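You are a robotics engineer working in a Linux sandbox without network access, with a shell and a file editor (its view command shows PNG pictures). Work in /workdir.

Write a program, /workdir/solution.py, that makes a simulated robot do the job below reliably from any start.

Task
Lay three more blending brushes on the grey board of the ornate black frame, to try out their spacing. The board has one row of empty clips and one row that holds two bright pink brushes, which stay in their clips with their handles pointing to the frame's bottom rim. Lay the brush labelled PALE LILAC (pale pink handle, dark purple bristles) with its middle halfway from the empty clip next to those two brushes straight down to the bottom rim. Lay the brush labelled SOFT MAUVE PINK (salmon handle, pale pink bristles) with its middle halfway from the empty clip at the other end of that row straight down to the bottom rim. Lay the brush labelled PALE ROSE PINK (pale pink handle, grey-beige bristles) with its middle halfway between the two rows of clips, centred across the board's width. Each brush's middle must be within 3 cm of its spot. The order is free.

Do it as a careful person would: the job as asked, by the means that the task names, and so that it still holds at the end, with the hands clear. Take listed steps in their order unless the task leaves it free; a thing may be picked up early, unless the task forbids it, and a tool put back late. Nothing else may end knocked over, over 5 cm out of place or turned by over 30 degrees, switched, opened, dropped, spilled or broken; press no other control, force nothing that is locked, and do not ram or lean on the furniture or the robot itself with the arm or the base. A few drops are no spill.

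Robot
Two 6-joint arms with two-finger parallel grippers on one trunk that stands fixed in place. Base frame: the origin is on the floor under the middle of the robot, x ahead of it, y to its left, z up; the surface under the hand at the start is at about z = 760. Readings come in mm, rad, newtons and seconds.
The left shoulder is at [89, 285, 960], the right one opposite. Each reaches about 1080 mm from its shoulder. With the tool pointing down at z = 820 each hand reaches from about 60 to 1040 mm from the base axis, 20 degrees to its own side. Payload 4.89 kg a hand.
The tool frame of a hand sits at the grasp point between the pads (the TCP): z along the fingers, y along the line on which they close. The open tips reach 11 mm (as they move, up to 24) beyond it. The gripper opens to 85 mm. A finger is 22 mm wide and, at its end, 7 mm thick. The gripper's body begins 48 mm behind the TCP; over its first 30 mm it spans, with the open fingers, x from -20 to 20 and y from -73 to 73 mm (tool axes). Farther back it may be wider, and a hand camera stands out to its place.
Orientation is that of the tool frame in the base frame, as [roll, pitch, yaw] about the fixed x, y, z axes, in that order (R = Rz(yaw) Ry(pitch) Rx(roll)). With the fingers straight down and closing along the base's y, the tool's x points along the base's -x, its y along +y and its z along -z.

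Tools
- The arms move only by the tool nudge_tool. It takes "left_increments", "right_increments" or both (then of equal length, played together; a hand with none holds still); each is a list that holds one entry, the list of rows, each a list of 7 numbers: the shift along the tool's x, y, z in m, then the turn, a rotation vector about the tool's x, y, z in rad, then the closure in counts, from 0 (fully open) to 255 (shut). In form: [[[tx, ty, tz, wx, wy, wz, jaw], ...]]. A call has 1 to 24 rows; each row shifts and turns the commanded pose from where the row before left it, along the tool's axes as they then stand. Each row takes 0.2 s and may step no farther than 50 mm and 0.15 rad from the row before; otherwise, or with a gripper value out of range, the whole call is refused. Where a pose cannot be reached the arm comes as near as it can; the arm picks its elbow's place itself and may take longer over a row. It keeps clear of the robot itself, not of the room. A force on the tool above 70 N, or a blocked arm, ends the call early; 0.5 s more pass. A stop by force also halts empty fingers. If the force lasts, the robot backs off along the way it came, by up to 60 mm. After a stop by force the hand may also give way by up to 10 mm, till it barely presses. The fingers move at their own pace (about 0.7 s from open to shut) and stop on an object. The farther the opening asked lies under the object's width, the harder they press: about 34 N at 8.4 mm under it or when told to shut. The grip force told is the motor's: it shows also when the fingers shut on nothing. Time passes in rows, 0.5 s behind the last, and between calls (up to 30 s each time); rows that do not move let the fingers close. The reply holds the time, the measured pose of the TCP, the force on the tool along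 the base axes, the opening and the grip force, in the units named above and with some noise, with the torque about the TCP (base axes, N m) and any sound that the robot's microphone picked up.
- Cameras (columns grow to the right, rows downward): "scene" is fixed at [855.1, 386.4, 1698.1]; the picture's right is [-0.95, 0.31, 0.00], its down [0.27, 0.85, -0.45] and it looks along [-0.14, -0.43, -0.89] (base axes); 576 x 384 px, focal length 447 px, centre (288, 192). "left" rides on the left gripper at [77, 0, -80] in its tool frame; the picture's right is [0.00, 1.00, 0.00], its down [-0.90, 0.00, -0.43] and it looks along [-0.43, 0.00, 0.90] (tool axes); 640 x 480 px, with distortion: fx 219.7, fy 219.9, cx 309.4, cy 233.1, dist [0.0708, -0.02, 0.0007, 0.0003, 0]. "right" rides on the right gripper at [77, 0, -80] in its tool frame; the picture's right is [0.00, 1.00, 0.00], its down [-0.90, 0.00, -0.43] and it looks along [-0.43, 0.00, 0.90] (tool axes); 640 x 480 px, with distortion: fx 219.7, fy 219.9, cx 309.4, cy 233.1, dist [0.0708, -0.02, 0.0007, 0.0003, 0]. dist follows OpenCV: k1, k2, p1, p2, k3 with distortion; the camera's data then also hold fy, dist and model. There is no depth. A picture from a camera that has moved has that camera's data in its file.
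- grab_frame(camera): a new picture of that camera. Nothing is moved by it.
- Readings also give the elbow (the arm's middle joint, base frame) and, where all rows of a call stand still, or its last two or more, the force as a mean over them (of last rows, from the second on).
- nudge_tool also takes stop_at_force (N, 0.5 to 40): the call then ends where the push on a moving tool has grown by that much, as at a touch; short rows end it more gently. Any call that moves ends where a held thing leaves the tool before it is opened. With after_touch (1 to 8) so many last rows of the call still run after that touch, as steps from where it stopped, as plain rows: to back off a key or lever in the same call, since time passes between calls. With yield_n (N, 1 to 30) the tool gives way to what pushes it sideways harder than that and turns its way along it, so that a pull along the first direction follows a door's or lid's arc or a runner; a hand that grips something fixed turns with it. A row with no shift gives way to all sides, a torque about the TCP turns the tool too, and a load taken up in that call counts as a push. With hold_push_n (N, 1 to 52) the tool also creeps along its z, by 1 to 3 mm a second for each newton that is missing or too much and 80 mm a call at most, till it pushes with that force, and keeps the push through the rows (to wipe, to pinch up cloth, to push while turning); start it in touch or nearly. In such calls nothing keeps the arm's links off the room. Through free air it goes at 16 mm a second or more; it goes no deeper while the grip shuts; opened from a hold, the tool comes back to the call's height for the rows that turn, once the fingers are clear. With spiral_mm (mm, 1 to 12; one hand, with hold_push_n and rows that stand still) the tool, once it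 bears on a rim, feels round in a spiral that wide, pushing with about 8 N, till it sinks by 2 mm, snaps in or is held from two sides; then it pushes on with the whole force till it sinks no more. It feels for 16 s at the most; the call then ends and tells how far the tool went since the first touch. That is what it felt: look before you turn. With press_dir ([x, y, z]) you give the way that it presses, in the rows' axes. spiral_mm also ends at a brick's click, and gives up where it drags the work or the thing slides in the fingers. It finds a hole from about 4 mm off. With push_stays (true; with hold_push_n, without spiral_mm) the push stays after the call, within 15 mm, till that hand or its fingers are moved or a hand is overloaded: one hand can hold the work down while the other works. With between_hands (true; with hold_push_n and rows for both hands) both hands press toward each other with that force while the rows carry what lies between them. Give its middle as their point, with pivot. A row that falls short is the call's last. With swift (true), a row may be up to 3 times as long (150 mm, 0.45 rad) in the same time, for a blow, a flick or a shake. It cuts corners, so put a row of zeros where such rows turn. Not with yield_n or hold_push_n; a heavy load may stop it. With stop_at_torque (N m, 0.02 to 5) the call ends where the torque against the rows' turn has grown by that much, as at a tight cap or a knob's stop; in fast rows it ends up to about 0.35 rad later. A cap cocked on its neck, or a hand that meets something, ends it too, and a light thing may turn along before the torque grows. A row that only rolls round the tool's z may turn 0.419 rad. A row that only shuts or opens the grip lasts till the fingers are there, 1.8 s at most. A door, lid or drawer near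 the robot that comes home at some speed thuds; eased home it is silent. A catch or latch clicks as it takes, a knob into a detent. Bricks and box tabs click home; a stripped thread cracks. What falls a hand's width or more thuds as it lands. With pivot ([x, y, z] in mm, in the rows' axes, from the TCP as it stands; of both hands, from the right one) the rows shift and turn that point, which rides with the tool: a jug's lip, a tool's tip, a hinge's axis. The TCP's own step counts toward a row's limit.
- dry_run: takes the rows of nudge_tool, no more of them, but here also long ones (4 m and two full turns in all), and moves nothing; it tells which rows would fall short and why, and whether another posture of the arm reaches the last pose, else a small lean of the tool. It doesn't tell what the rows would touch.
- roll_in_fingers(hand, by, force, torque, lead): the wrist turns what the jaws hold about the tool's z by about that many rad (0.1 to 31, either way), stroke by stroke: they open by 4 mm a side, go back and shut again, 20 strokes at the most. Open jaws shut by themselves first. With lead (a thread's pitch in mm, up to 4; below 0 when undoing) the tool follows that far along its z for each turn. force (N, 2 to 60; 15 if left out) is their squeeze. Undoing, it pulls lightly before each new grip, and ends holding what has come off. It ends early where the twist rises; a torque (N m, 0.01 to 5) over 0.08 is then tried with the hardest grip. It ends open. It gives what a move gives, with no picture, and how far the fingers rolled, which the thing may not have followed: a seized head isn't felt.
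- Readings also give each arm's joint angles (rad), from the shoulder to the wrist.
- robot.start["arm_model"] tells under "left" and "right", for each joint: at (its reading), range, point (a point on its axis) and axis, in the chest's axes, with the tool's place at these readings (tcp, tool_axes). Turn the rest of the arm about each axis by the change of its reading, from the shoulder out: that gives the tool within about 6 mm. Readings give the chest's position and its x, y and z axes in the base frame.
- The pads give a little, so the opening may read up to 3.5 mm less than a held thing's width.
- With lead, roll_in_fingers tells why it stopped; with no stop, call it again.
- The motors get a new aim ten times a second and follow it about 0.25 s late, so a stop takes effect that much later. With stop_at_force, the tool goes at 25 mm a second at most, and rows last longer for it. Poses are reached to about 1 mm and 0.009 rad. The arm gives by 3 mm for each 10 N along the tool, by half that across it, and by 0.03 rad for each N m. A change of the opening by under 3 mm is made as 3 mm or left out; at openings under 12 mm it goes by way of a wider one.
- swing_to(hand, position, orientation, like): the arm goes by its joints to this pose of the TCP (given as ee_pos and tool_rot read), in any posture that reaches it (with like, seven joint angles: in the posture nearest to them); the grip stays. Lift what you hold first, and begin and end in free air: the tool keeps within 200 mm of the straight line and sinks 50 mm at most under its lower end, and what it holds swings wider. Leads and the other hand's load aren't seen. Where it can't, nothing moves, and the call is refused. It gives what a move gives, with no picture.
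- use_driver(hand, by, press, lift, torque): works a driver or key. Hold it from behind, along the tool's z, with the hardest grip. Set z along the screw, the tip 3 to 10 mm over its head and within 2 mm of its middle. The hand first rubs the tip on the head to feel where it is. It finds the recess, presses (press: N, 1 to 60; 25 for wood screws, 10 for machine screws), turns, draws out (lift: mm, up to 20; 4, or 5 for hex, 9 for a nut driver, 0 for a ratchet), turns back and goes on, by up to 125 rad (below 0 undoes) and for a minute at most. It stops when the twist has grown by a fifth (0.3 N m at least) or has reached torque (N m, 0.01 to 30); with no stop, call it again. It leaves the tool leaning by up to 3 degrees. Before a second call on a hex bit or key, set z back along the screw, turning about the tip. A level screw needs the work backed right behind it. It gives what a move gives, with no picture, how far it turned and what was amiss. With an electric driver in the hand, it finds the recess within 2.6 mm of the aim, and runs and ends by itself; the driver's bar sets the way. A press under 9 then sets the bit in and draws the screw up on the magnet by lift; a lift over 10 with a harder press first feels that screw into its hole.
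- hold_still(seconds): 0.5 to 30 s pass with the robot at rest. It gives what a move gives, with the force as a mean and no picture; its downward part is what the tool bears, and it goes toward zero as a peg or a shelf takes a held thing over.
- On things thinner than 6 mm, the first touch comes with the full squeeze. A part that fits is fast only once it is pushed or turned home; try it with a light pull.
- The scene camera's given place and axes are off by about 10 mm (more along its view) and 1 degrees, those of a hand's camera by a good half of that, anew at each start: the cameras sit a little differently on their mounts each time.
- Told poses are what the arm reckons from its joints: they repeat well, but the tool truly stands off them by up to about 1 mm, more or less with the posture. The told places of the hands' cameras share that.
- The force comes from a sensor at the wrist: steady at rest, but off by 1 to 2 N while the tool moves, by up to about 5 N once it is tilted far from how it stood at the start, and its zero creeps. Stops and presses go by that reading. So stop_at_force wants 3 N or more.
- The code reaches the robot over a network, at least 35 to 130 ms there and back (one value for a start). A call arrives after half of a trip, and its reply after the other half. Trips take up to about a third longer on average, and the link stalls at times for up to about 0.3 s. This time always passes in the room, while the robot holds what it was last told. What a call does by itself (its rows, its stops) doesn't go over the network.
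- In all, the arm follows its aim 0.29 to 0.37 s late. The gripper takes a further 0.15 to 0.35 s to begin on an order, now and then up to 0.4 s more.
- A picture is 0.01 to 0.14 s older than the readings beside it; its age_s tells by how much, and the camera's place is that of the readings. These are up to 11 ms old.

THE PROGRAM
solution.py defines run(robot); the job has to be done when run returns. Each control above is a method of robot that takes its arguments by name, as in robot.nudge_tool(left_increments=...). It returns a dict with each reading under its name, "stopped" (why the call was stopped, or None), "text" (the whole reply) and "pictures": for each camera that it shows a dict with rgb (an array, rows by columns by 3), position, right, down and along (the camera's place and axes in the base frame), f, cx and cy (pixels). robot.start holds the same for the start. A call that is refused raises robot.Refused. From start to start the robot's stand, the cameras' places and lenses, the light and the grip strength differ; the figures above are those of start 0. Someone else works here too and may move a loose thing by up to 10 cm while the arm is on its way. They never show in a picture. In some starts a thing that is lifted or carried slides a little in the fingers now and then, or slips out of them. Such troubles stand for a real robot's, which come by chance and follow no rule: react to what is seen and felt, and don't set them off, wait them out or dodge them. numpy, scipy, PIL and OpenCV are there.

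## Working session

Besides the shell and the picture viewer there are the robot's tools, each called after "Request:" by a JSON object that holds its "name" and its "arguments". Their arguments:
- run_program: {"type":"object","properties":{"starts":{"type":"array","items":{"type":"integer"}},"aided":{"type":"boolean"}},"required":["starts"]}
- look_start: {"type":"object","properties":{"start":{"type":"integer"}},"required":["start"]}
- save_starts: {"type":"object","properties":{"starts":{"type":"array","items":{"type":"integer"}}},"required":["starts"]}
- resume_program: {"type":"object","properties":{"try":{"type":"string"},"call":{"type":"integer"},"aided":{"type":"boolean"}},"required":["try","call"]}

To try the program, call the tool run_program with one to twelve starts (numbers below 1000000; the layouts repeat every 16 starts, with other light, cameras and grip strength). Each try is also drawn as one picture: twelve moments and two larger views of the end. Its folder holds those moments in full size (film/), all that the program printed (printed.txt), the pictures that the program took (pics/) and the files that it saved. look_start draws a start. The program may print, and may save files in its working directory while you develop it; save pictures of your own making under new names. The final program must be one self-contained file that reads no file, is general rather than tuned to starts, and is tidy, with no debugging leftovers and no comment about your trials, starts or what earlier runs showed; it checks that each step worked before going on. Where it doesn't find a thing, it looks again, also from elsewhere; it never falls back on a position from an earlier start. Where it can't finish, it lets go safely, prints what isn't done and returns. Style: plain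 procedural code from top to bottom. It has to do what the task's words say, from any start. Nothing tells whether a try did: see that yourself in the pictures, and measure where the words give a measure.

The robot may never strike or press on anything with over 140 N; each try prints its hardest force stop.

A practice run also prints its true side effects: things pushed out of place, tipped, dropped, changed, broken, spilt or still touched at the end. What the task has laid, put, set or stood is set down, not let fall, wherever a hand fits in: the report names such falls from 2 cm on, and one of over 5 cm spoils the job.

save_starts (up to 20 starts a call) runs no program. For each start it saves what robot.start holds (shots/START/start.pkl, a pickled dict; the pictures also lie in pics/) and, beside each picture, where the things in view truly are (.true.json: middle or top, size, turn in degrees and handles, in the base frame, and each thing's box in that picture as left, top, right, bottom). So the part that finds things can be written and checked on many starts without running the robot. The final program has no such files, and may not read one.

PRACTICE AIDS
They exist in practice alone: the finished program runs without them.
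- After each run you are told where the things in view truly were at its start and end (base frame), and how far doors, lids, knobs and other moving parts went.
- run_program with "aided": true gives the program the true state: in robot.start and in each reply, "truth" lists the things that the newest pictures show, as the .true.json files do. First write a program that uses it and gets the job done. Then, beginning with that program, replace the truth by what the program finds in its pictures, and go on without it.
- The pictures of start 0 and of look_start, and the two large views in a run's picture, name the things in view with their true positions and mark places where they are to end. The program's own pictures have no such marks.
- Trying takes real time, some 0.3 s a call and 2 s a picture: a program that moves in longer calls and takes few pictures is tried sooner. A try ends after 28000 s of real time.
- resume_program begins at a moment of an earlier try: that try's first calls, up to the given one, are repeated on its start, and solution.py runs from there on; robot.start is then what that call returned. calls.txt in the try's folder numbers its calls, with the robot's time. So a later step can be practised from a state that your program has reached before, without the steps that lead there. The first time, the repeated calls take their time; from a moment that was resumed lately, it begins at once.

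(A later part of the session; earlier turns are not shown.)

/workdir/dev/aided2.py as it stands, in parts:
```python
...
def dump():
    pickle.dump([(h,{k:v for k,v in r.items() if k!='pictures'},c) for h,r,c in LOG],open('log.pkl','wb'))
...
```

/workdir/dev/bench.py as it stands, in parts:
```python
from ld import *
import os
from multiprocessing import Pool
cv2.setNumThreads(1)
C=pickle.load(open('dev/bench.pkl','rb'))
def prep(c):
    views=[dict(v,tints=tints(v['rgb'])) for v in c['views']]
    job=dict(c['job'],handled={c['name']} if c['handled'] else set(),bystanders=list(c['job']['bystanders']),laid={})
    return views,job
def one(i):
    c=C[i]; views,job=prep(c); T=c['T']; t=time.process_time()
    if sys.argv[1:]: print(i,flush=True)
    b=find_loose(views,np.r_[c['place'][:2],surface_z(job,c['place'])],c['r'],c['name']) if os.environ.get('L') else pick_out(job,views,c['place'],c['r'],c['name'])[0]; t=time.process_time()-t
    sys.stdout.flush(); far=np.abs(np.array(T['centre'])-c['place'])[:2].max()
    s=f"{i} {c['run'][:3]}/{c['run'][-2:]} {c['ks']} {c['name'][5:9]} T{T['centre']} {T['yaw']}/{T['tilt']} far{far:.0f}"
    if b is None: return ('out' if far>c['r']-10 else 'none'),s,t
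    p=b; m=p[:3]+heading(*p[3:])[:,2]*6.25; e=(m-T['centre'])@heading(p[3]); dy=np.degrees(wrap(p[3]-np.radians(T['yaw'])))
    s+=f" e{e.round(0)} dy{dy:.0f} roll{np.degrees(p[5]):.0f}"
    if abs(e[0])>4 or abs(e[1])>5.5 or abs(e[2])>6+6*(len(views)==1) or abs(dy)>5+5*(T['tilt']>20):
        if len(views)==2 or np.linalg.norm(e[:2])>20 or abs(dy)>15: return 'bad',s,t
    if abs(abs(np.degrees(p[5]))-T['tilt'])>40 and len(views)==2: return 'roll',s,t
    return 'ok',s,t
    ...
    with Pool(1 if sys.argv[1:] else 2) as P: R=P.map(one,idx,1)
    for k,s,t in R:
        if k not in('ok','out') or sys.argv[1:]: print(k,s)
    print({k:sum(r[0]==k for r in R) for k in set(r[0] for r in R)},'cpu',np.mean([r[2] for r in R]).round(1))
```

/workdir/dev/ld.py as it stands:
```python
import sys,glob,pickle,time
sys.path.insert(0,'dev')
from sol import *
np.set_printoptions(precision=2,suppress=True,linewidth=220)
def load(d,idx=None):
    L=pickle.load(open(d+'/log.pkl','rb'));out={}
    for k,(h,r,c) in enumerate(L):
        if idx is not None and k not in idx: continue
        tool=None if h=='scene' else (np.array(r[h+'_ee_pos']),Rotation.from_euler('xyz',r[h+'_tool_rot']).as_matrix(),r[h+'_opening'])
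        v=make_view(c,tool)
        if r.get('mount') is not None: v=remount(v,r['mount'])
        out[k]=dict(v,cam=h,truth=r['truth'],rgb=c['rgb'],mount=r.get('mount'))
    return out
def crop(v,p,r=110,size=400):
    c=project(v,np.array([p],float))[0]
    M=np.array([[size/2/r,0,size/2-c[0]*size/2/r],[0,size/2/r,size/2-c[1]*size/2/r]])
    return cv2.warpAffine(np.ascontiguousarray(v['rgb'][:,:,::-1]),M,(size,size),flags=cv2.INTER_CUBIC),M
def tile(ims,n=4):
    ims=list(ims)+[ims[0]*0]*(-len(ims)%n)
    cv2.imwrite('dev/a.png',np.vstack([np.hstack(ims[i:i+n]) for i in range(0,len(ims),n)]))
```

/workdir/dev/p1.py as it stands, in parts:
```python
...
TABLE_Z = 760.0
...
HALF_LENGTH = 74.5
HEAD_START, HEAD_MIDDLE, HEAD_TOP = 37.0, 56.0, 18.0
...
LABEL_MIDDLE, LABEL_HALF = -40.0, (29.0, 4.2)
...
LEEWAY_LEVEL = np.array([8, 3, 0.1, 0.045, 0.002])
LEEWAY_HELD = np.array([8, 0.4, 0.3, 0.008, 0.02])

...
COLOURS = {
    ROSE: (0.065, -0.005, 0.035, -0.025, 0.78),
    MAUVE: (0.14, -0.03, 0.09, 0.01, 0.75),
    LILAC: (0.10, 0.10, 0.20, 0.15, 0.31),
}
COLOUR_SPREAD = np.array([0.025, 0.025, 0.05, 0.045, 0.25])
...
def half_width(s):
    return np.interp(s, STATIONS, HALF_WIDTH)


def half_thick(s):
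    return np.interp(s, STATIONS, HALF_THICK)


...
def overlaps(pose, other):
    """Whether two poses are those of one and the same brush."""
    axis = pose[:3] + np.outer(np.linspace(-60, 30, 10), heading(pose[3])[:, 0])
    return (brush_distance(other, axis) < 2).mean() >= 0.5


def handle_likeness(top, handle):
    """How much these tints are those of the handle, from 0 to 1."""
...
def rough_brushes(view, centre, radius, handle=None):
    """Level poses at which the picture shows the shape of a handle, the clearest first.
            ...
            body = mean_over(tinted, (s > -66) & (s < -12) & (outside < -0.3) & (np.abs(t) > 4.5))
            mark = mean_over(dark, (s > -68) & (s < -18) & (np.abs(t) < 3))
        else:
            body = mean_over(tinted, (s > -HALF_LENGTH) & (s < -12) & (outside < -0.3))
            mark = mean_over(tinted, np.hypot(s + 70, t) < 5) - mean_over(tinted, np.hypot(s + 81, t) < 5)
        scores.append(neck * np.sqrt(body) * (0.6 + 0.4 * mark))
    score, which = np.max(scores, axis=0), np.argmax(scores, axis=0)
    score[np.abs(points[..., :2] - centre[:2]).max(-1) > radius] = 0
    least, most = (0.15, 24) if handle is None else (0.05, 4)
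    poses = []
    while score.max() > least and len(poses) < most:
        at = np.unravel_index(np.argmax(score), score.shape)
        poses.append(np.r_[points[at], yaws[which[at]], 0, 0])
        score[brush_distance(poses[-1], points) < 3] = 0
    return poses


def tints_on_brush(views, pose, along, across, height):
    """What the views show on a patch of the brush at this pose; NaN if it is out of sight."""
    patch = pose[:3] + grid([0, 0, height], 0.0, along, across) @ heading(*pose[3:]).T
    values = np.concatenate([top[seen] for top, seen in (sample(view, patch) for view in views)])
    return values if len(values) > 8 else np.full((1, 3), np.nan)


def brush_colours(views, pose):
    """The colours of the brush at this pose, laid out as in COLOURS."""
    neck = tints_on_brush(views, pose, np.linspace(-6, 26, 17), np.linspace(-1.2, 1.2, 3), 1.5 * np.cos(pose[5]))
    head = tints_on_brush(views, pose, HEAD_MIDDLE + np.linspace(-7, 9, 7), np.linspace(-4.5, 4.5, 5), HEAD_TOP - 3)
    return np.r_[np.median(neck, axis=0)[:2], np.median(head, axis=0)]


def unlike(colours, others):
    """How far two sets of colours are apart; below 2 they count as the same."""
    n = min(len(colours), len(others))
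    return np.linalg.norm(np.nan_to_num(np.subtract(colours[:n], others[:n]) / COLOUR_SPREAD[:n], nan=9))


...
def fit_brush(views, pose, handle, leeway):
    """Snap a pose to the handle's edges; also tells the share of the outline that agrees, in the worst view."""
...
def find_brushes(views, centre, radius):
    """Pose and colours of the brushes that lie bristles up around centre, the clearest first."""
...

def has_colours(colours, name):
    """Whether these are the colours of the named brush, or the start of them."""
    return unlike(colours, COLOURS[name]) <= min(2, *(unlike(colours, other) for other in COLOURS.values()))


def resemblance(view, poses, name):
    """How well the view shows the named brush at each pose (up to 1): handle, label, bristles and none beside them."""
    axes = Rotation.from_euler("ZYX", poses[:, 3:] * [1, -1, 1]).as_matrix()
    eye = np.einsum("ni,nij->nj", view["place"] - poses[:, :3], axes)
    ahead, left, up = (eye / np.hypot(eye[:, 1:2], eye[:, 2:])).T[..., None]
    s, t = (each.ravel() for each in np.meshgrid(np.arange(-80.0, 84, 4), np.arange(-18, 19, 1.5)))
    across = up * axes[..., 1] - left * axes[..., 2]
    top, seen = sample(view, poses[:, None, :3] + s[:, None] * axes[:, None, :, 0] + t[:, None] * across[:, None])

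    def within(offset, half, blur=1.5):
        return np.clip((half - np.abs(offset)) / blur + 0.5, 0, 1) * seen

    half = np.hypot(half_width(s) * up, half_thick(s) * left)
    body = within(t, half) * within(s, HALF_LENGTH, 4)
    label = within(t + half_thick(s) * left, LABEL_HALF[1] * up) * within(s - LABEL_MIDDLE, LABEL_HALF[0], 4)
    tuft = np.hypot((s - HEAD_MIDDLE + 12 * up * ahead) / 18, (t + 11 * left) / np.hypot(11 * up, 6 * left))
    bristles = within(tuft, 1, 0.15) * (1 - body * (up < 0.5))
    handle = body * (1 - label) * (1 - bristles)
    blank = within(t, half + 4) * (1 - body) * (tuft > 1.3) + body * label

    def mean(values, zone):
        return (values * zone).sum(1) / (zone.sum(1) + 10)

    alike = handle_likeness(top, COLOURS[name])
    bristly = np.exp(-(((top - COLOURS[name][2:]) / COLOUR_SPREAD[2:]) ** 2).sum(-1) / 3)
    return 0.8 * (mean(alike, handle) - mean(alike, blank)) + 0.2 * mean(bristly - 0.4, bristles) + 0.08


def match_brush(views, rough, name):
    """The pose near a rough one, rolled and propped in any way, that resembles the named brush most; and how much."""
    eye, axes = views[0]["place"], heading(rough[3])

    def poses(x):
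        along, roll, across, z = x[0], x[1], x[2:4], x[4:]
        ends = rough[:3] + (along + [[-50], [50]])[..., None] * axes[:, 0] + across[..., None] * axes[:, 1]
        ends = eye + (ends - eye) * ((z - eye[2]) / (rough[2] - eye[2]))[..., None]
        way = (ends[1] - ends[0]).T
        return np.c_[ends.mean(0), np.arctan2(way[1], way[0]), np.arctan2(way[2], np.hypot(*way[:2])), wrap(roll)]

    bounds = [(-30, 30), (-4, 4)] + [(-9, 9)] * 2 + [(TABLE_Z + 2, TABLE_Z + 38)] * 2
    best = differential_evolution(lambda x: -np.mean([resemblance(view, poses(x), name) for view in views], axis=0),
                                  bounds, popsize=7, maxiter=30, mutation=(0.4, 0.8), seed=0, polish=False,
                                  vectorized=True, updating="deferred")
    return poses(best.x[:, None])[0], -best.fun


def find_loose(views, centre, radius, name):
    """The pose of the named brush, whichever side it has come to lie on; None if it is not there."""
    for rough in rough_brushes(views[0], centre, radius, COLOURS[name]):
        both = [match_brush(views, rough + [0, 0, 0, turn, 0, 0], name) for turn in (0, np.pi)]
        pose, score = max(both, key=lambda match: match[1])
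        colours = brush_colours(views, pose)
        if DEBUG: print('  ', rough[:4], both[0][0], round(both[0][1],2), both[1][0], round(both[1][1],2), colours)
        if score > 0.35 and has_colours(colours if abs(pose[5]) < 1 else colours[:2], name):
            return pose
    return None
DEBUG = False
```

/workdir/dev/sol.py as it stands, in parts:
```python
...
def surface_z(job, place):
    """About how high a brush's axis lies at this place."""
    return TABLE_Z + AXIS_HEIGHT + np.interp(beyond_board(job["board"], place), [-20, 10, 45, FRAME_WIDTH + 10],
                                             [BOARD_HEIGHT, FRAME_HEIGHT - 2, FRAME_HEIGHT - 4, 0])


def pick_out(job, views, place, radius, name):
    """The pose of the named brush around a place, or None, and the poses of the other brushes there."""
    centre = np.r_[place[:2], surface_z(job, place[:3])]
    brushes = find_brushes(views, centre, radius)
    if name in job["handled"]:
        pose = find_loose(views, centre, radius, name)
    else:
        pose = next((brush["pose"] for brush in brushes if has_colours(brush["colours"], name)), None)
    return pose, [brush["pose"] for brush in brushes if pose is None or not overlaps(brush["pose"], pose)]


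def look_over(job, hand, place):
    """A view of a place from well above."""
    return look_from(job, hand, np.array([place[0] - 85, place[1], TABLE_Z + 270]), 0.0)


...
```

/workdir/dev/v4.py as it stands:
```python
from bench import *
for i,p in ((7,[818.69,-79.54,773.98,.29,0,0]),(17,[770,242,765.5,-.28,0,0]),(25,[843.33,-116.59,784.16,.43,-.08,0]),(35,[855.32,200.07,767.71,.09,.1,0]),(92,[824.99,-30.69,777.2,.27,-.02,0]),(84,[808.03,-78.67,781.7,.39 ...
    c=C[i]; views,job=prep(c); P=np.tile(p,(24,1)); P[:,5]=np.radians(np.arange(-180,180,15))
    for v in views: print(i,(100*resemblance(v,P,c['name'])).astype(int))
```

```bash
cd /workdir && python3 - <<'E'
s=open('dev/p1.py').read()
a=s.index('    def within(offset'); b=s.index('def match_brush')
s=s[:a]+'''    def within(offset, half, blur=2.0):
        return np.clip((half - np.abs(offset)) / blur + 0.5, 0, 1)

    body = within(t, np.hypot(half_width(s) * up, half_thick(s) * left)) * within(s, HALF_LENGTH, 4)
    label = within(t + half_thick(s) * left, LABEL_HALF[1] * up) * within(s - LABEL_MIDDLE, LABEL_HALF[0], 4)
    tuft = np.hypot((s - HEAD_MIDDLE + 12 * up * ahead) / 19, (t + 11 * left) / np.hypot(12 * up, 7 * left))
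    bristles = within(tuft, 1, 0.15) * (1 - body * (up < 0.5))
    alike = np.minimum(handle_likeness(top, COLOURS[name]) / 0.7, 1)
    bristly = np.exp(-(((top - COLOURS[name][2:]) / COLOUR_SPREAD[2:]) ** 2).sum(-1) / 2)
    expected = body * (1 - label) * (1 - bristles) + 0.6 * bristles
    shown = alike * (1 - bristles) + 0.6 * bristles * np.maximum(bristly, alike * left ** 2)
    weight = within(t, half_width(s) + 4) * seen
    return 2 * (weight * expected * shown).sum(1) / ((weight * (expected ** 2 + shown ** 2)).sum(1) + 20)


'''+s[b:]
s=s.replace("popsize=7, maxiter=30","popsize=8, maxiter=50").replace("(-30, 30), (-4, 4)","(-40, 40), (-4, 4)").replace("score > 0.35","score > 0.65")
open('dev/p1.py','w').write(s)
E
cat dev/p1.py dev/p2.py > dev/sol.py; export OMP_NUM_THREADS=1 OPENBLAS_NUM_THREADS=1; python3 dev/v4.py; time L=1 python3 dev/bench.py 1 3 7 17 25 35 61 62 84 92 | cut -c1-220
```

```text
7 [78 76 74 70 66 64 64 65 63 66 70 75 79 78 73 67 64 61 64 68 73 76 78 79]
7 [74 74 75 74 72 68 63 62 65 71 77 80 76 70 65 61 56 55 55 56 60 65 70 72]
17 [67 67 67 65 61 58 59 64 77 83 84 80 74 66 59 53 54 58 60 62 66 67 67 67]
17 [75 75 75 76 75 73 70 69 72 79 85 85 80 73 66 61 60 63 67 69 71 73 75 75]
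25 [65 66 67 69 73 76 77 77 79 76 65 49 36 30 34 45 57 67 70 71 70 69 67 66]
25 [73 76 77 76 73 72 74 74 71 61 48 44 49 55 60 66 67 68 71 73 72 71 71 71]
35 [86 87 88 86 81 77 79 82 81 77 72 70 68 69 73 75 77 77 80 84 87 87 86 86]
35 [88 89 89 89 88 84 78 76 76 76 76 73 70 69 70 73 74 75 74 74 78 83 87 88]
92 [74 73 69 61 54 52 56 65 73 81 80 73 66 61 53 47 46 47 50 57 65 71 73 74]
92 [68 68 70 71 71 68 63 61 65 71 77 75 64 54 48 46 46 53 54 55 58 63 66 68]
84 [74 71 64 56 50 49 54 61 72 79 78 72 66 60 50 45 44 45 50 58 66 71 73 74]
84 [72 73 74 75 72 66 61 60 66 73 78 75 64 57 52 51 51 54 55 56 60 66 70 72]
1
   [844.53  99.89 776.21   1.88] [846.53  90.12 782.44   1.93   0.27  -1.07] 0.74 [856.52  70.   782.18  -1.3   -0.1   -0.09] 0.9 [ 0.07 -0.01  0.04 -0.02  0.74]
3
   [902.87 -46.23 774.5    2.58] [923.93 -58.86 772.5    2.61   0.17  -1.41] 0.77 [928.62 -59.29 772.43  -0.61  -0.01  -0.44] 0.9 [ 0.06 -0.02  0.02 -0.02  1.05]
7
   [818.43 -79.27 774.5    0.28] [825.08 -78.06 770.88   0.39   0.17   2.62] 0.79 [844.53 -72.36 773.22  -2.82   0.14  -3.05] 0.77 [0.1  0.08 0.2  0.15 0.29]
17
   [892.28 272.89 765.5   -3.07] [893.06 272.35 764.33   3.09   0.03   2.86] 0.81 [864.69 270.74 784.65   0.09  -0.24   3.07] 0.78 [ 0.12 -0.02  0.05 -0.01  0.68]
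   [736.28 247.39 765.5    2.93] [716.52 252.56 770.01   2.94   0.13   2.05] 0.72 [768.87 242.86 765.2   -0.3    0.03  -0.28] 0.87 [ 0.06 -0.01  0.02 -0.01  0.79]
25
   [ 824.69 -123.05  774.5    -2.65] [ 857.31 -109.72  782.03   -2.68    0.17   -2.72] 0.7 [ 843.61 -116.07  784.6     0.44   -0.03   -2.48] 0.74 [0.08 0.05 0.15 0.1  0.43]
   [838.19 -94.55 774.5   -3.07] [862.05 -90.63 776.76  -2.92   0.26   2.8 ] 0.63 [854.08 -90.7  767.37   0.21  -0.1    1.41] 0.63 [0.06 0.04 0.07 0.05 0.65]
   [911.69 -84.05 774.5    0.21] [917.35 -84.25 774.67   0.28  -0.21  -3.11] 0.53 [877.59 -88.42 768.69  -2.96   0.12  -2.92] 0.6 [0.07 0.04 0.2  0.12 0.48]
   [887.69 -76.55 774.5    0.28] [854.13 -89.93 770.02   0.24  -0.07   1.44] 0.61 [866.04 -89.35 772.4   -2.85   0.13   2.65] 0.6 [0.05 0.03 0.06 0.04 0.68]
35
   [856.37 198.34 765.5    0.07] [853.61 200.2  769.76   0.1    0.1   -2.61] 0.9 [866.14 200.76 768.71  -3.04   0.03   2.97] 0.85 [ 0.07 -0.02  0.05 -0.01  0.84]
61
   [757.4  -77.84 774.5   -3.14] [744.28 -78.59 783.04  -3.1    0.21  -2.83] 0.81 [795.94 -74.95 785.29   0.07   0.06   1.9 ] 0.83 [0.1  0.09 0.09 0.11 0.64]
62
   [810.81 -69.82 774.5   -3.07] [817.57 -75.51 781.71  -3.12   0.18  -3.12] 0.77 [806.94 -73.52 787.1    0.06  -0.06   2.22] 0.84 [0.09 0.07 0.1  0.11 0.66]
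84
   [816.96 -79.75 774.5   -2.58] [828.52 -70.84 776.92  -2.68   0.22  -3.07] 0.71 [809.67 -77.62 783.5    0.45   0.09   3.05] 0.74 [0.06 0.05 0.2  0.15 0.4 ]
   [783.96 -84.25 774.5   -2.79] [821.46 -75.82 776.54  -2.72  -0.01  -2.62] 0.7 [808.15 -78.79 782.02   0.4    0.01  -0.56] 0.8 [0.06 0.02 0.2  0.15 0.36]
   [863.46 -66.25 774.5    0.28] [822.91 -74.39 783.85   0.4   -0.11  -2.31] 0.7 [822.73 -74.61 777.63  -2.72  -0.04  -2.77] 0.7 [0.12 0.08 0.16 0.15 0.48]
92
   [832.29 -30.37 774.5   -2.72] [851.88 -23.83 773.69  -2.77   0.2   -3.05] 0.72 [825.31 -32.38 774.89   0.27   0.04  -0.81] 0.84 [0.1  0.07 0.21 0.15 0.37]
ok 1 007/14 [14, 13] ROSE T[857.0, 69.0, 788.0] -74.0/6 far17 e[-0.  0.  0.] dy-0 roll-5
ok 3 007/14 [21, 20] ROSE T[929.0, -58.0, 781.0] -35.0/0 far91 e[ 0.  1. -3.] dy-0 roll-25
bad 7 007/18 [42, 41] LILA T[819.0, -79.0, 781.0] 17.0/0 far5 e[  7.  -5. -15.] dy5 roll150
ok 17 008/13 [20, 19] ROSE T[770.0, 242.0, 772.0] -16.0/0 far14 e[-1.  2. -1.] dy-1 roll-16
none 25 008/13 [62, 61] LILA T[840.0, -111.0, 784.0] 24.0/83 far21
ok 35 008/15 [16, 15] ROSE T[855.0, 205.0, 768.0] 5.0/133 far18 e[-1. -1. -4.] dy1 roll-150
bad 61 008/16 [61, 60] LILA T[803.0, -80.0, 787.0] 4.0/94 far47 e[-7. -0. -4.] dy0 roll109
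bad 62 008/16 [63, 62] LILA T[803.0, -80.0, 787.0] 4.0/94 far33 e[ 4.  1. -4.] dy-0 roll127
bad 84 008/19 [45, 44] LILA T[807.0, -75.0, 786.0] 22.0/37 far13 e[14. -1. -6.] dy1 roll-132
ok 92 008/19 [76, 75] LILA T[824.0, -28.0, 782.0] 15.0/36 far2 e[-0. -0. -3.] dy0 roll-46
{'none': 1, 'ok': 5, 'bad': 4} cpu 2.6
real	0m26.934s
user	0m26.393s
sys	0m0.346s
```

```bash
cd /workdir && python3 - <<'E'
s=open('dev/p1.py').read()
a=s.index('    alike = np.minimum(handle_l'); b=s.index('def match_brush')
s=s[:a]+'''    alike = np.minimum(handle_likeness(top, COLOURS[name]) / 0.6, 1) * np.clip((top[..., 2] - 0.35) / 0.2, 0, 1)
    bristly = np.exp(-(((top - COLOURS[name][2:]) / COLOUR_SPREAD[2:]) ** 2).sum(-1) / 4)
    expected = body * (1 - label) * (1 - bristles) + 0.6 * bristles
    shown = alike * (1 - bristles) + 0.6 * bristles * np.maximum(bristly, alike * left ** 2)
    weight = within(t, half_width(s) + 4) * seen
    global _D; _D = expected, shown, weight, top[..., 2]
    return 2 * (weight * expected * shown).sum(1) / ((weight * (expected ** 2 + shown ** 2)).sum(1) + 20)


'''+s[b:]
open('dev/p1.py','w').write(s)
E
cat dev/p1.py dev/p2.py > dev/sol.py; cat > dev/v4.py <<'E'
from bench import *
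import sol
ims=[]
for i,p in ((7,[818.69,-79.54,773.98,.29,0,0]),(17,[769,243,765.5,-.28,0,0]),(25,[843.33,-116.59,784.16,.43,-.08,-83]),(35,[855.32,200.07,767.71,.09,.1,-133]),(92,[824.99,-30.69,777.2,.27,-.02,-36]),(84,[808.03,-78.67,781.7,.39,-.02,-37])):
    c=C[i]; views,job=prep(c); P=np.tile(p,(24,1)); P[:,5]=np.radians(np.arange(-180,180,15)); k=round((p[5]+180)/15)
    for v in views:
        print(i,p[5],(100*resemblance(v,P,c['name'])).astype(int))
        for d in sol._D: ims.append(cv2.resize((np.clip(d[k].reshape(25,-1)[::-1],0,1)*255).astype(np.uint8),(410,94),interpolation=0))
tile(ims,4)
E
python3 dev/v4.py
```

```text
7 0 [69 68 65 61 58 56 55 54 55 63 70 78 83 81 73 64 55 52 53 58 63 67 69 69]
7 0 [60 61 62 62 61 58 55 54 57 66 73 78 78 73 67 59 50 44 46 47 51 55 58 60]
17 0 [67 67 65 61 56 53 54 58 72 81 86 86 81 73 64 55 51 53 55 58 63 66 67 67]
17 0 [73 73 73 74 73 70 68 67 70 76 83 87 83 77 70 65 60 60 63 65 67 70 72 73]
25 -83 [62 63 64 67 72 76 78 79 81 75 61 43 31 28 33 45 58 69 71 71 70 68 65 63]
25 -83 [73 76 78 77 76 75 76 75 72 61 48 45 48 57 65 72 73 74 76 77 75 73 71 72]
35 -133 [86 88 90 89 85 81 82 85 84 79 72 69 68 71 76 80 81 81 84 88 90 89 87 86]
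35 -133 [89 89 90 90 89 84 79 76 77 77 77 74 72 72 73 75 76 76 75 75 78 84 88 89]
92 -36 [67 66 61 53 47 45 48 56 70 82 83 77 69 60 49 40 39 42 44 50 58 63 66 66]
92 -36 [65 65 66 68 69 67 63 61 65 73 79 76 65 56 48 43 43 53 57 59 62 65 67 66]
84 -37 [65 63 56 48 43 42 46 58 71 81 82 75 68 59 46 36 37 38 43 50 58 63 64 65]
84 -37 [69 69 71 74 73 67 62 62 67 77 82 76 66 60 53 50 52 57 59 61 64 70 72 70]
```

View /workdir/dev/a.png

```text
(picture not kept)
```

```bash
cd /workdir && python3 - <<'E'
s=open('dev/p1.py').read()
s=s.replace('''    alike = np.minimum(handle_likeness(top, COLOURS[name]) / 0.6, 1) * np.clip((top[..., 2] - 0.35) / 0.2, 0, 1)
''','''    glare = np.clip(top[..., 2:] / 0.8, 1, 1.5) ** [2, 2, 0]
    alike = np.minimum(handle_likeness(top * glare, COLOURS[name]) / 0.6, 1) * np.clip(top[..., 2] / 0.2 - 1.75, 0, 1)
''')
s=s.replace("def match_brush(views, rough, name):","def match_brush(views, rough, rolls, name):").replace("(-40, 40), (-4, 4)","(-40, 40), rolls").replace("popsize=8, maxiter=50","popsize=6, maxiter=40")
a=s.index('def find_loose')
s=s[:a]+'''def find_loose(views, centre, radius, name):
    """The pose of the named brush, whichever side it has come to lie on; None if it is not there."""
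    for rough in rough_brushes(views[0], centre, radius, COLOURS[name]):
        matches = [match_brush(views, rough + [0, 0, 0, turn, 0, 0], rolls, name)
                   for turn in (0, np.pi) for rolls in ((-1, 1), (1, 2 * np.pi - 1))]
        pose, score = max(matches, key=lambda match: match[1])
        colours = brush_colours(views, pose)
        LOG.append((score, sorted(m[1] for m in matches)[-2], *colours, unlike(colours if abs(pose[5]) < 1 else colours[:2], COLOURS[name])))
        if DEBUG: print('  ', rough[:4], pose, np.array([m[1] for m in matches]), colours)
        if score > 0.72 and has_colours(colours if abs(pose[5]) < 1 else colours[:2], name):
            return pose
    return None
DEBUG = False; LOG = []
'''
# glare-proof handle colour
s=s.replace('''    return np.r_[np.median(neck, axis=0)[:2], np.median(head, axis=0)]''','''    without_glare = neck[np.argsort(neck[:, 2])[:len(neck) // 2 + 1]]
    return np.r_[np.median(without_glare, axis=0)[:2], np.median(head, axis=0)]''')
open('dev/p1.py','w').write(s)
s=open('dev/bench.py').read()
s=s.replace("    if b is None: return","    if sol.LOG: s+=' '+str(np.array(sol.LOG[-1] if b is not None else max(sol.LOG)))\n    sol.LOG.clear()\n    if b is None: return").replace("import os\n","import os,sol\n",1)
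s=s.replace("    for k,s,t in R:\n","    open('dev/bench.txt','w').write('\\n'.join(r[0]+' '+r[1] for r in R))\n    for k,s,t in R:\n")
open('dev/bench.py','w').write(s)
E
cat dev/p1.py dev/p2.py > dev/sol.py; export OMP_NUM_THREADS=1 OPENBLAS_NUM_THREADS=1; time L=1 python3 dev/bench.py
```

```text
bad 10 007/20 [22, 21] MAUV T[867.0, 91.0, 781.0] 13.0/7 far9 [ 0.79  0.79  0.16 -0.05  0.08  0.01  0.75  0.98] e[16.  9. -5.] dy-7 roll-63
bad 14 008/13 [13, 12] ROSE T[781.0, 220.0, 772.0] -11.0/0 far80 [ 0.86  0.73  0.06 -0.01  0.01 -0.01  0.86  0.64] e[-6.  1. -2.] dy0 roll-16
bad 17 008/13 [20, 19] ROSE T[770.0, 242.0, 772.0] -16.0/0 far14 [ 0.8   0.78  0.04 -0.01  0.04 -0.01  0.68  0.98] e[-118.  -38.   -7.] dy-166 roll156
bad 21 008/13 [35, 34] MAUV T[878.0, 86.0, 780.0] -1.0/84 far21 [ 0.91  0.89  0.13 -0.03  0.03  0.    0.61  0.3 ] e[ 0. 14.  1.] dy-0 roll-94
bad 22 008/13 [42, 41] MAUV T[888.0, 67.0, 780.0] -20.0/84 far41 [ 0.91  0.89  0.14 -0.03  0.    0.01  0.77  0.12] e[ 1. 14. -0.] dy-1 roll-89
bad 32 008/13 [96] LILA T[840.0, -111.0, 784.0] 24.0/83 far99 [0.92 0.88 0.11 0.09 0.2  0.16 0.4  0.3 ] e[ 24. -10. -25.] dy1 roll-150
bad 49 008/16 [17, 16] ROSE T[843.0, 220.0, 770.0] 19.0/90 far9 [ 0.79  0.76  0.02 -0.    0.08  0.01  0.78  1.89] e[-17.  55.   2.] dy-20 roll-156
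bad 61 008/16 [61, 60] LILA T[803.0, -80.0, 787.0] 4.0/94 far47 [0.89 0.81 0.09 0.09 0.08 0.11 0.7  0.34] e[-6.  1.  0.] dy-0 roll105
bad 86 008/19 [50, 49] LILA T[807.0, -75.0, 786.0] 22.0/37 far17 [0.73 0.69 0.12 0.08 0.17 0.12 0.39 1.18] e[12. -0. -3.] dy0 roll-57
none 87 008/19 [51] LILA T[807.0, -75.0, 786.0] 22.0/37 far13 [0.86 0.8  0.07 0.04 0.19 0.16 0.33 2.62]
none 88 008/19 [53, 52] LILA T[807.0, -75.0, 786.0] 22.0/37 far15 [0.83 0.8  0.07 0.03 0.19 0.15 0.36 3.25]
none 91 008/19 [66] LILA T[807.0, -75.0, 786.0] 22.0/37 far103 [0.85 0.82 0.08 0.04 0.18 0.14 0.33 2.38]
none 93 008/19 [78, 77] LILA T[824.0, -28.0, 782.0] 15.0/36 far31 [0.84 0.79 0.08 0.05 0.18 0.15 0.41 2.28]
{'ok': 97, 'bad': 9, 'none': 4, 'out': 2} cpu 2.9
real	2m47.861s
user	5m29.361s
sys	0m2.242s
```

```bash
cd /workdir && cat > dev/c1.py <<'E'
from ld import *
from multiprocessing import Pool
cv2.setNumThreads(1)
def est(views,pose):
    neck = tints_on_brush(views, pose, np.linspace(-6, 26, 17), np.linspace(-1.2, 1.2, 3), 1.5)
    n2 = tints_on_brush(views, pose, np.linspace(-6, 26, 17), np.linspace(-2, 2, 5), 0.)
    sides = tints_on_brush(views, pose, np.linspace(-55, -25, 16), np.array([-7.5,-6.5,6.5,7.5]), 1.5)
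    head = tints_on_brush(views, pose, HEAD_MIDDLE + np.linspace(-7, 9, 7), np.linspace(-4.5, 4.5, 5), HEAD_TOP - 3)
    def up(a): return np.median(a[np.argsort(-np.hypot(a[:,0],a[:,1]))[:len(a)//2+1]],axis=0)[:2]
    return np.r_[np.median(neck,axis=0)[:2],up(n2),up(np.r_[n2,sides]),np.median(head,axis=0)]
def one(d):
    out=[];V=load(d)
    for k,v in V.items():
        if v['mount'] is None or v['place'][2]<TABLE_Z+170 or k>70: continue
        for i,T in enumerate(v['truth']):
            if T['name']!='blending brush' or T.get('tilt',0)>2: continue
            p=np.r_[T['centre'][:2],T['centre'][2]-6.5,np.radians(T['yaw']),0,0]
            if np.linalg.norm(p[:2]-v['place'][:2])>170: continue
            c=brush_colours([v],p)
            if not c[0]>0.02: continue
            q,sh=fit_brush([v],p,c,LEEWAY_LEVEL)
            if sh>0.5 and np.linalg.norm(q[:2]-p[:2])<6: out.append((i,d,k,est([v],q),[resemblance(v,q[None],n)[0] for n in COLOURS]))
    return out
if __name__=='__main__':
    with Pool(2) as P: R=sum(P.map(one,sorted(glob.glob('runs/00[5678]_*')),1),[])
    pickle.dump(R,open('dev/c1.pkl','wb'))
    np.set_printoptions(precision=3)
    for i in sorted(set(r[0] for r in R)):
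        A=np.array([np.r_[r[3],r[4]] for r in R if r[0]==i]); A=A[~np.isnan(A).any(1)]
        if len(A)<3: continue
        print(i,len(A)); print(np.percentile(A,[0,50,100],axis=0))
E
export OMP_NUM_THREADS=1 OPENBLAS_NUM_THREADS=1; time python3 dev/c1.py
```

```text
0 87
[[0.093 0.072 0.105 0.085 0.103 0.084 0.192 0.135 0.26  0.19  0.052 0.75 ]
 [0.11  0.094 0.115 0.096 0.116 0.093 0.202 0.147 0.293 0.312 0.093 0.831]
 [0.12  0.104 0.128 0.106 0.138 0.104 0.22  0.157 0.325 0.521 0.255 0.883]]
2 117
[[ 0.041 -0.03   0.059 -0.027  0.062 -0.029  0.028 -0.034  0.667  0.816  0.465  0.02 ]
 [ 0.064 -0.008  0.067 -0.012  0.068 -0.015  0.036 -0.025  0.787  0.877  0.662  0.162]
 [ 0.073 -0.003  0.077 -0.004  0.076 -0.005  0.043 -0.014  0.981  0.899  0.803  0.295]]
4 202
[[ 0.11  -0.045  0.133 -0.053  0.131 -0.057  0.069 -0.003  0.657  0.488  0.755  0.039]
 [ 0.143 -0.034  0.148 -0.041  0.148 -0.044  0.096  0.01   0.742  0.742  0.854  0.066]
 [ 0.152 -0.022  0.174 -0.028  0.172 -0.028  0.104  0.024  0.89   0.845  0.884  0.185]]
6 194
[[ 0.094 -0.03   0.099 -0.044  0.097 -0.047  0.003 -0.109  0.213  0.206  0.121  0.057]
 [ 0.208 -0.02   0.219 -0.025  0.222 -0.028  0.363  0.082  0.393  0.294  0.725  0.114]
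 [ 0.552  0.379  0.562  0.389  0.548  0.374  0.389  0.095  1.158  0.549  0.781  0.767]]
7 184
[[ 0.099 -0.03   0.101 -0.045  0.099 -0.046 -0.095 -0.106  0.272  0.08   0.048  0.03 ]
 [ 0.404  0.06   0.45   0.056  0.436  0.053  0.451  0.053  0.31   0.187  0.196  0.115]
 [ 0.558  0.394  0.568  0.407  0.556  0.394  0.484  0.094  1.183  0.486  0.756  0.797]]
8 70
[[ 0.091 -0.03   0.099 -0.048  0.094 -0.05  -0.272 -0.099  0.267  0.101  0.018  0.058]
 [ 0.114  0.11   0.118  0.112  0.116  0.11   0.005  0.088  0.426  0.218  0.137  0.67 ]
 [ 0.557  0.39   0.566  0.4    0.556  0.385  0.475  0.263  1.205  0.497  0.726  0.804]]
9 88
[[ 0.094 -0.024  0.1   -0.039  0.093 -0.041 -0.096 -0.054  0.284  0.109  0.028  0.057]
 [ 0.113  0.25   0.115  0.259  0.11   0.248 -0.004  0.002  1.009  0.175  0.104  0.155]
 [ 0.573  0.41   0.585  0.422  0.575  0.408  0.484  0.097  1.149  0.429  0.7    0.796]]
10 48
[[ 0.1   -0.019  0.102 -0.041  0.1   -0.043 -0.052 -0.102  0.232  0.016  0.009  0.064]
 [ 0.393  0.16   0.444  0.171  0.441  0.158  0.017 -0.03   0.969  0.241  0.154  0.144]
 [ 0.565  0.396  0.577  0.414  0.558  0.395  0.484  0.082  1.14   0.318  0.745  0.804]]
11 44
[[ 0.106  0.099  0.107  0.103  0.104  0.099 -0.098 -0.052  0.224  0.014  0.008  0.057]
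 [ 0.341  0.179  0.352  0.187  0.326  0.18   0.011 -0.031  1.021  0.24   0.149  0.082]
 [ 0.431  0.394  0.436  0.419  0.43   0.383  0.023  0.089  1.149  0.298  0.196  0.787]]
12 42
[[ 0.096  0.092  0.099  0.096  0.096  0.094 -0.27  -0.098  0.327  0.038  0.007  0.112]
 [ 0.429  0.246  0.452  0.265  0.427  0.25   0.007 -0.027  0.995  0.213  0.125  0.203]
 [ 0.551  0.381  0.557  0.401  0.547  0.375  0.274  0.261  1.243  0.291  0.177  0.825]]
13 49
[[ 0.096 -0.026  0.097 -0.04   0.096 -0.04  -0.268 -0.106  0.391  0.05   0.01   0.071]
 [ 0.525  0.364  0.552  0.388  0.517  0.358  0.01  -0.031  1.046  0.271  0.141  0.118]
 [ 0.575  0.41   0.582  0.421  0.581  0.421  0.372  0.252  1.146  0.371  0.642  0.803]]
14 28
[[ 0.099 -0.021  0.1   -0.037  0.1   -0.036 -0.06  -0.103  0.215  0.013  0.007  0.031]
 [ 0.196  0.384  0.217  0.416  0.193  0.385 -0.051  0.063  0.233  0.016  0.009  0.061]
 [ 0.371  0.426  0.391  0.465  0.372  0.432  0.37   0.087  1.114  0.334  0.606  0.743]]
15 16
[[ 0.099  0.03   0.101  0.028  0.099  0.034 -0.096 -0.103  0.229  0.006  0.01   0.072]
 [ 0.328  0.141  0.347  0.156  0.338  0.154  0.013 -0.029  0.904  0.219  0.131  0.164]
 [ 0.56   0.395  0.568  0.427  0.561  0.412  0.474  0.202  1.116  0.298  0.242  0.829]]
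real	0m50.960s
user	1m28.058s
sys	0m6.684s
```

```bash
cd /workdir && cat > dev/c2.py <<'E'
from ld import *
R=pickle.load(open('dev/c1.pkl','rb'))
np.set_printoptions(precision=3)
NEW={2:(0.068,-0.013,0.036,-0.025,0.79),4:(0.148,-0.042,0.093,0.01,0.75),0:(0.115,0.093,0.20,0.147,0.30)}
for n,(i,c) in enumerate(NEW.items()):
    own=[unlike(r[3][4:],c) for r in R if r[0]==i and not np.isnan(r[3]).any()]
    oth=sorted([(unlike(r[3][4:],c),r[1],r[2],r[3][4:],r[4][n]) for r in R if r[0]!=i],key=lambda x:x[0])
    print(i,max(own),oth[0],oth[5],sep='\n  ')
E
python3 dev/c2.py
```

```text
2
  1.042405788274526
  (np.float64(3.065343611265112), 'runs/006_start16', 15, array([ 0.134, -0.029,  0.085,  0.017,  0.712], dtype=float32), np.float64(0.7764130292007325))
  (np.float64(3.265795048281906), 'runs/008_start13', 23, array([ 0.137, -0.033,  0.098,  0.014,  0.723], dtype=float32), np.float64(0.7307241522112692))
4
  1.054967033776915
  (np.float64(3.295282077327375), 'runs/006_start17', 19, array([ 0.076, -0.022,  0.039, -0.027,  0.855], dtype=float32), np.float64(0.7701105517946194))
  (np.float64(3.39047311139975), 'runs/008_start15', 21, array([ 0.075, -0.026,  0.039, -0.032,  0.935], dtype=float32), np.float64(0.7770168315552317))
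0
  0.9380851805023458
  (np.float64(5.476299627523294), 'runs/006_start20', 33, array([ 0.099,  0.087,  0.253, -0.089,  0.551], dtype=float32), np.float64(0.7299511040654868))
  (np.float64(5.531602292910444), 'runs/006_start18', 58, array([ 0.103,  0.089,  0.255, -0.091,  0.557], dtype=float32), np.float64(0.7297124626607507))
```

```bash
cd /workdir && python3 - <<'E'
s=open('dev/p1.py').read()
s=s.replace("    global _D; _D = expected, shown, weight, top[..., 2]\n","")
s=s.replace("ROSE: (0.065, -0.005, 0.035, -0.025, 0.78)","ROSE: (0.068, -0.013, 0.035, -0.025, 0.79)").replace("MAUVE: (0.14, -0.03, 0.09, 0.01, 0.75)","MAUVE: (0.147, -0.04, 0.093, 0.01, 0.75)").replace("LILAC: (0.10, 0.10, 0.20, 0.15, 0.31)","LILAC: (0.112, 0.093, 0.20, 0.147, 0.31)")
a=s.index('def brush_colours'); b=s.index('def unlike')
s=s[:a]+'''def brush_colours(views, pose):
    """The colours of the brush at this pose, laid out as in COLOURS. The paler half of the handle may be glare."""
    neck = tints_on_brush(views, pose, np.linspace(-6, 26, 17), np.linspace(-2, 2, 5), 0.0)
    flanks = tints_on_brush(views, pose, np.linspace(-55, -25, 16), np.array([-7.5, -6.5, 6.5, 7.5]), 1.5)
    head = tints_on_brush(views, pose, HEAD_MIDDLE + np.linspace(-7, 9, 7), np.linspace(-4.5, 4.5, 5), HEAD_TOP - 3)
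    handle = np.r_[neck, flanks][:, :2]
    deepest = handle[np.argsort(-np.hypot(*handle.T))[:len(handle) // 2]]
    return np.r_[np.median(deepest, axis=0), np.median(head, axis=0)]


'''+s[b:]
a=s.index('def has_colours'); b=s.index('def resemblance')
s=s[:a]+s[b:]
a=s.index('def find_loose')
s=s[:a]+'''def is_brush(views, pose, name):
    """Whether the named brush lies at this pose; its bristles' colour counts only if they face up."""
    colours = brush_colours(views, pose)[:5 if abs(pose[5]) < 1 else 2]
    if DEBUG: print('   is', pose, colours, [resemblance(view, pose[None], name) for view in views])
    return unlike(colours, COLOURS[name]) < 2 and np.mean([resemblance(view, pose[None], name) for view in views]) > 0.72


def find_loose(views, centre, radius, name):
    """The pose of the named brush, whichever side it has come to lie on; None if it is not there."""
    matches = [match_brush(views, rough + [0, 0, 0, turn, 0, 0], rolls, name)
               for rough in rough_brushes(views[0], centre, radius, COLOURS[name])
               for turn, rolls in itertools.product((0, np.pi), ((-3.3, -1), (-1, 1), (1, 3.3)))]
    for pose, score in sorted(matches, key=lambda match: -match[1]):
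        if score > 0.78:
            pose, share = fit_brush(views, pose, COLOURS[name], LEEWAY_FINE)
            if DEBUG: print('  ', pose, score, share)
            if share > 0.45 and is_brush(views, pose, name):
                LOG.append((score, share))
                return pose
    return None
DEBUG = False; LOG = []
'''
s=s.replace("LEEWAY_HELD =","LEEWAY_FINE = np.array([3, 0.7, 4, 0.012, 0.06])\nLEEWAY_HELD =").replace("(0.05, 4)","(0.05, 3)")
open('dev/p1.py','w').write(s)
s=open('dev/p2.py').read()
a=s.index('def pick_out'); b=s.index('def look_over')
s=s[:a]+'''def pick_out(job, views, place, radius, name):
    """The pose of the named brush around a place, or None, and the poses of the other brushes there."""
    centre = np.r_[place[:2], surface_z(job, place[:3])]
    poses = [brush["pose"] for brush in find_brushes(views, centre, radius)]
    own = next((pose for pose in poses if is_brush(views, pose, name)), None)
    if own is None and name in job["handled"]:
        own = find_loose(views, centre, radius, name)
    return own, [pose for pose in poses if own is None or not overlaps(pose, own)]


'''+s[b:]
open('dev/p2.py','w').write(s)
E
cat dev/p1.py dev/p2.py > dev/sol.py; export OMP_NUM_THREADS=1 OPENBLAS_NUM_THREADS=1; time python3 dev/bench.py; grep -o '\[0\.[0-9]* *[01]\.[0-9 ]*\]' dev/bench.txt | sort | tr '\n' ' '
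```

```text
none 14 008/13 [13, 12] ROSE T[781.0, 220.0, 772.0] -11.0/0 far80
bad 39 008/15 [32, 31] MAUV T[855.0, 97.0, 776.0] -72.0/174 far33 e[-0. -0. 12.] dy-0 roll0
bad 40 008/15 [34, 33] MAUV T[855.0, 97.0, 776.0] -72.0/174 far5 e[-0. -0. 12.] dy-0 roll0
bad 41 008/15 [39, 38] MAUV T[820.0, 33.0, 775.0] -19.0/173 far1 e[-1. -0. 11.] dy0 roll0
bad 42 008/15 [44, 43] MAUV T[820.0, 32.0, 775.0] -20.0/173 far0 e[-1. -0. 12.] dy-0 roll0
bad 43 008/15 [49, 48] MAUV T[821.0, 33.0, 775.0] -20.0/173 far0 e[-1. -0. 12.] dy-0 roll0
bad 49 008/16 [17, 16] ROSE T[843.0, 220.0, 770.0] 19.0/90 far9 [0.78 0.49] e[-5. 46. 19.] dy-9 roll179
bad 98 008/20 [14, 13] ROSE T[841.0, 198.0, 766.0] 3.0/173 far30 e[-5. -1. 12.] dy-0 roll0
bad 99 008/20 [16, 15] ROSE T[841.0, 198.0, 766.0] 3.0/173 far2 e[-0. -1. 12.] dy0 roll0
bad 100 008/20 [21, 20] ROSE T[986.0, -6.0, 775.0] -31.0/173 far106 e[ 0. -1. 11.] dy-0 roll0
bad 101 008/20 [26, 25] ROSE T[985.0, -8.0, 775.0] -32.0/173 far105 e[ 1. -1. 11.] dy-0 roll0
bad 102 008/20 [31, 30] ROSE T[985.0, -7.0, 775.0] -30.0/173 far104 e[-1. -1. 11.] dy-0 roll0
bad 104 008/20 [37, 36] MAUV T[869.0, 219.0, 766.0] 1.0/173 far53 e[-0. -0. 13.] dy0 roll0
bad 105 008/20 [39, 38] MAUV T[869.0, 219.0, 766.0] 1.0/173 far8 e[-0. -0. 12.] dy0 roll0
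bad 106 008/20 [44, 43] MAUV T[871.0, 83.0, 775.0] -19.0/173 far12 e[-1. -1. 12.] dy-0 roll0
bad 107 008/20 [49, 48] MAUV T[871.0, 82.0, 775.0] -20.0/173 far11 e[-0. -0. 13.] dy0 roll0
bad 108 008/20 [54, 53] MAUV T[872.0, 83.0, 775.0] -19.0/173 far12 e[-1. -1. 12.] dy0 roll0
{'out': 2, 'ok': 93, 'none': 1, 'bad': 16} cpu 4.5
[0.78 0.49] [0.82 0.55] [0.83 0.55] [0.83 0.62] [0.84 0.5 ] [0.84 0.58] [0.85 0.82] [0.85 0.91] [0.86 0.53] [0.86 0.62] [0.86 0.71] [0.86 0.82] [0.87 0.71] [0.88 0.68] [0.88 0.71] [0.88 0.87] [0.89 0.83] [0.89 0.9 ] [0.9  0.74] [0.9  0.75] [0.9  0.78] [0.91 0.62] [0.91 0.74] [0.91 0.78] [0.91 0.9 ] [0.92 0.71] [0.92 0.82] [0.92 0.9 ] [0.92 0.93] [0.92 0.96] [0.92 1.  ] [0.92 1.  ] [0.93 0.69] [0.93 0.79] [0.93 0.95] [0.93 0.95] [0.93 0.96] [0.93 0.97] [0.93 0.99] [0.93 0.99] [0.93 1.  ] [0.93 1.  ] [0.94 0.7 ] [0.94 0.71] [0.94 0.73] [0.94 0.81] [0.94 0.99] [0.95 0.71] 
real	4m15.043s
user	8m20.148s
sys	0m3.712s
```

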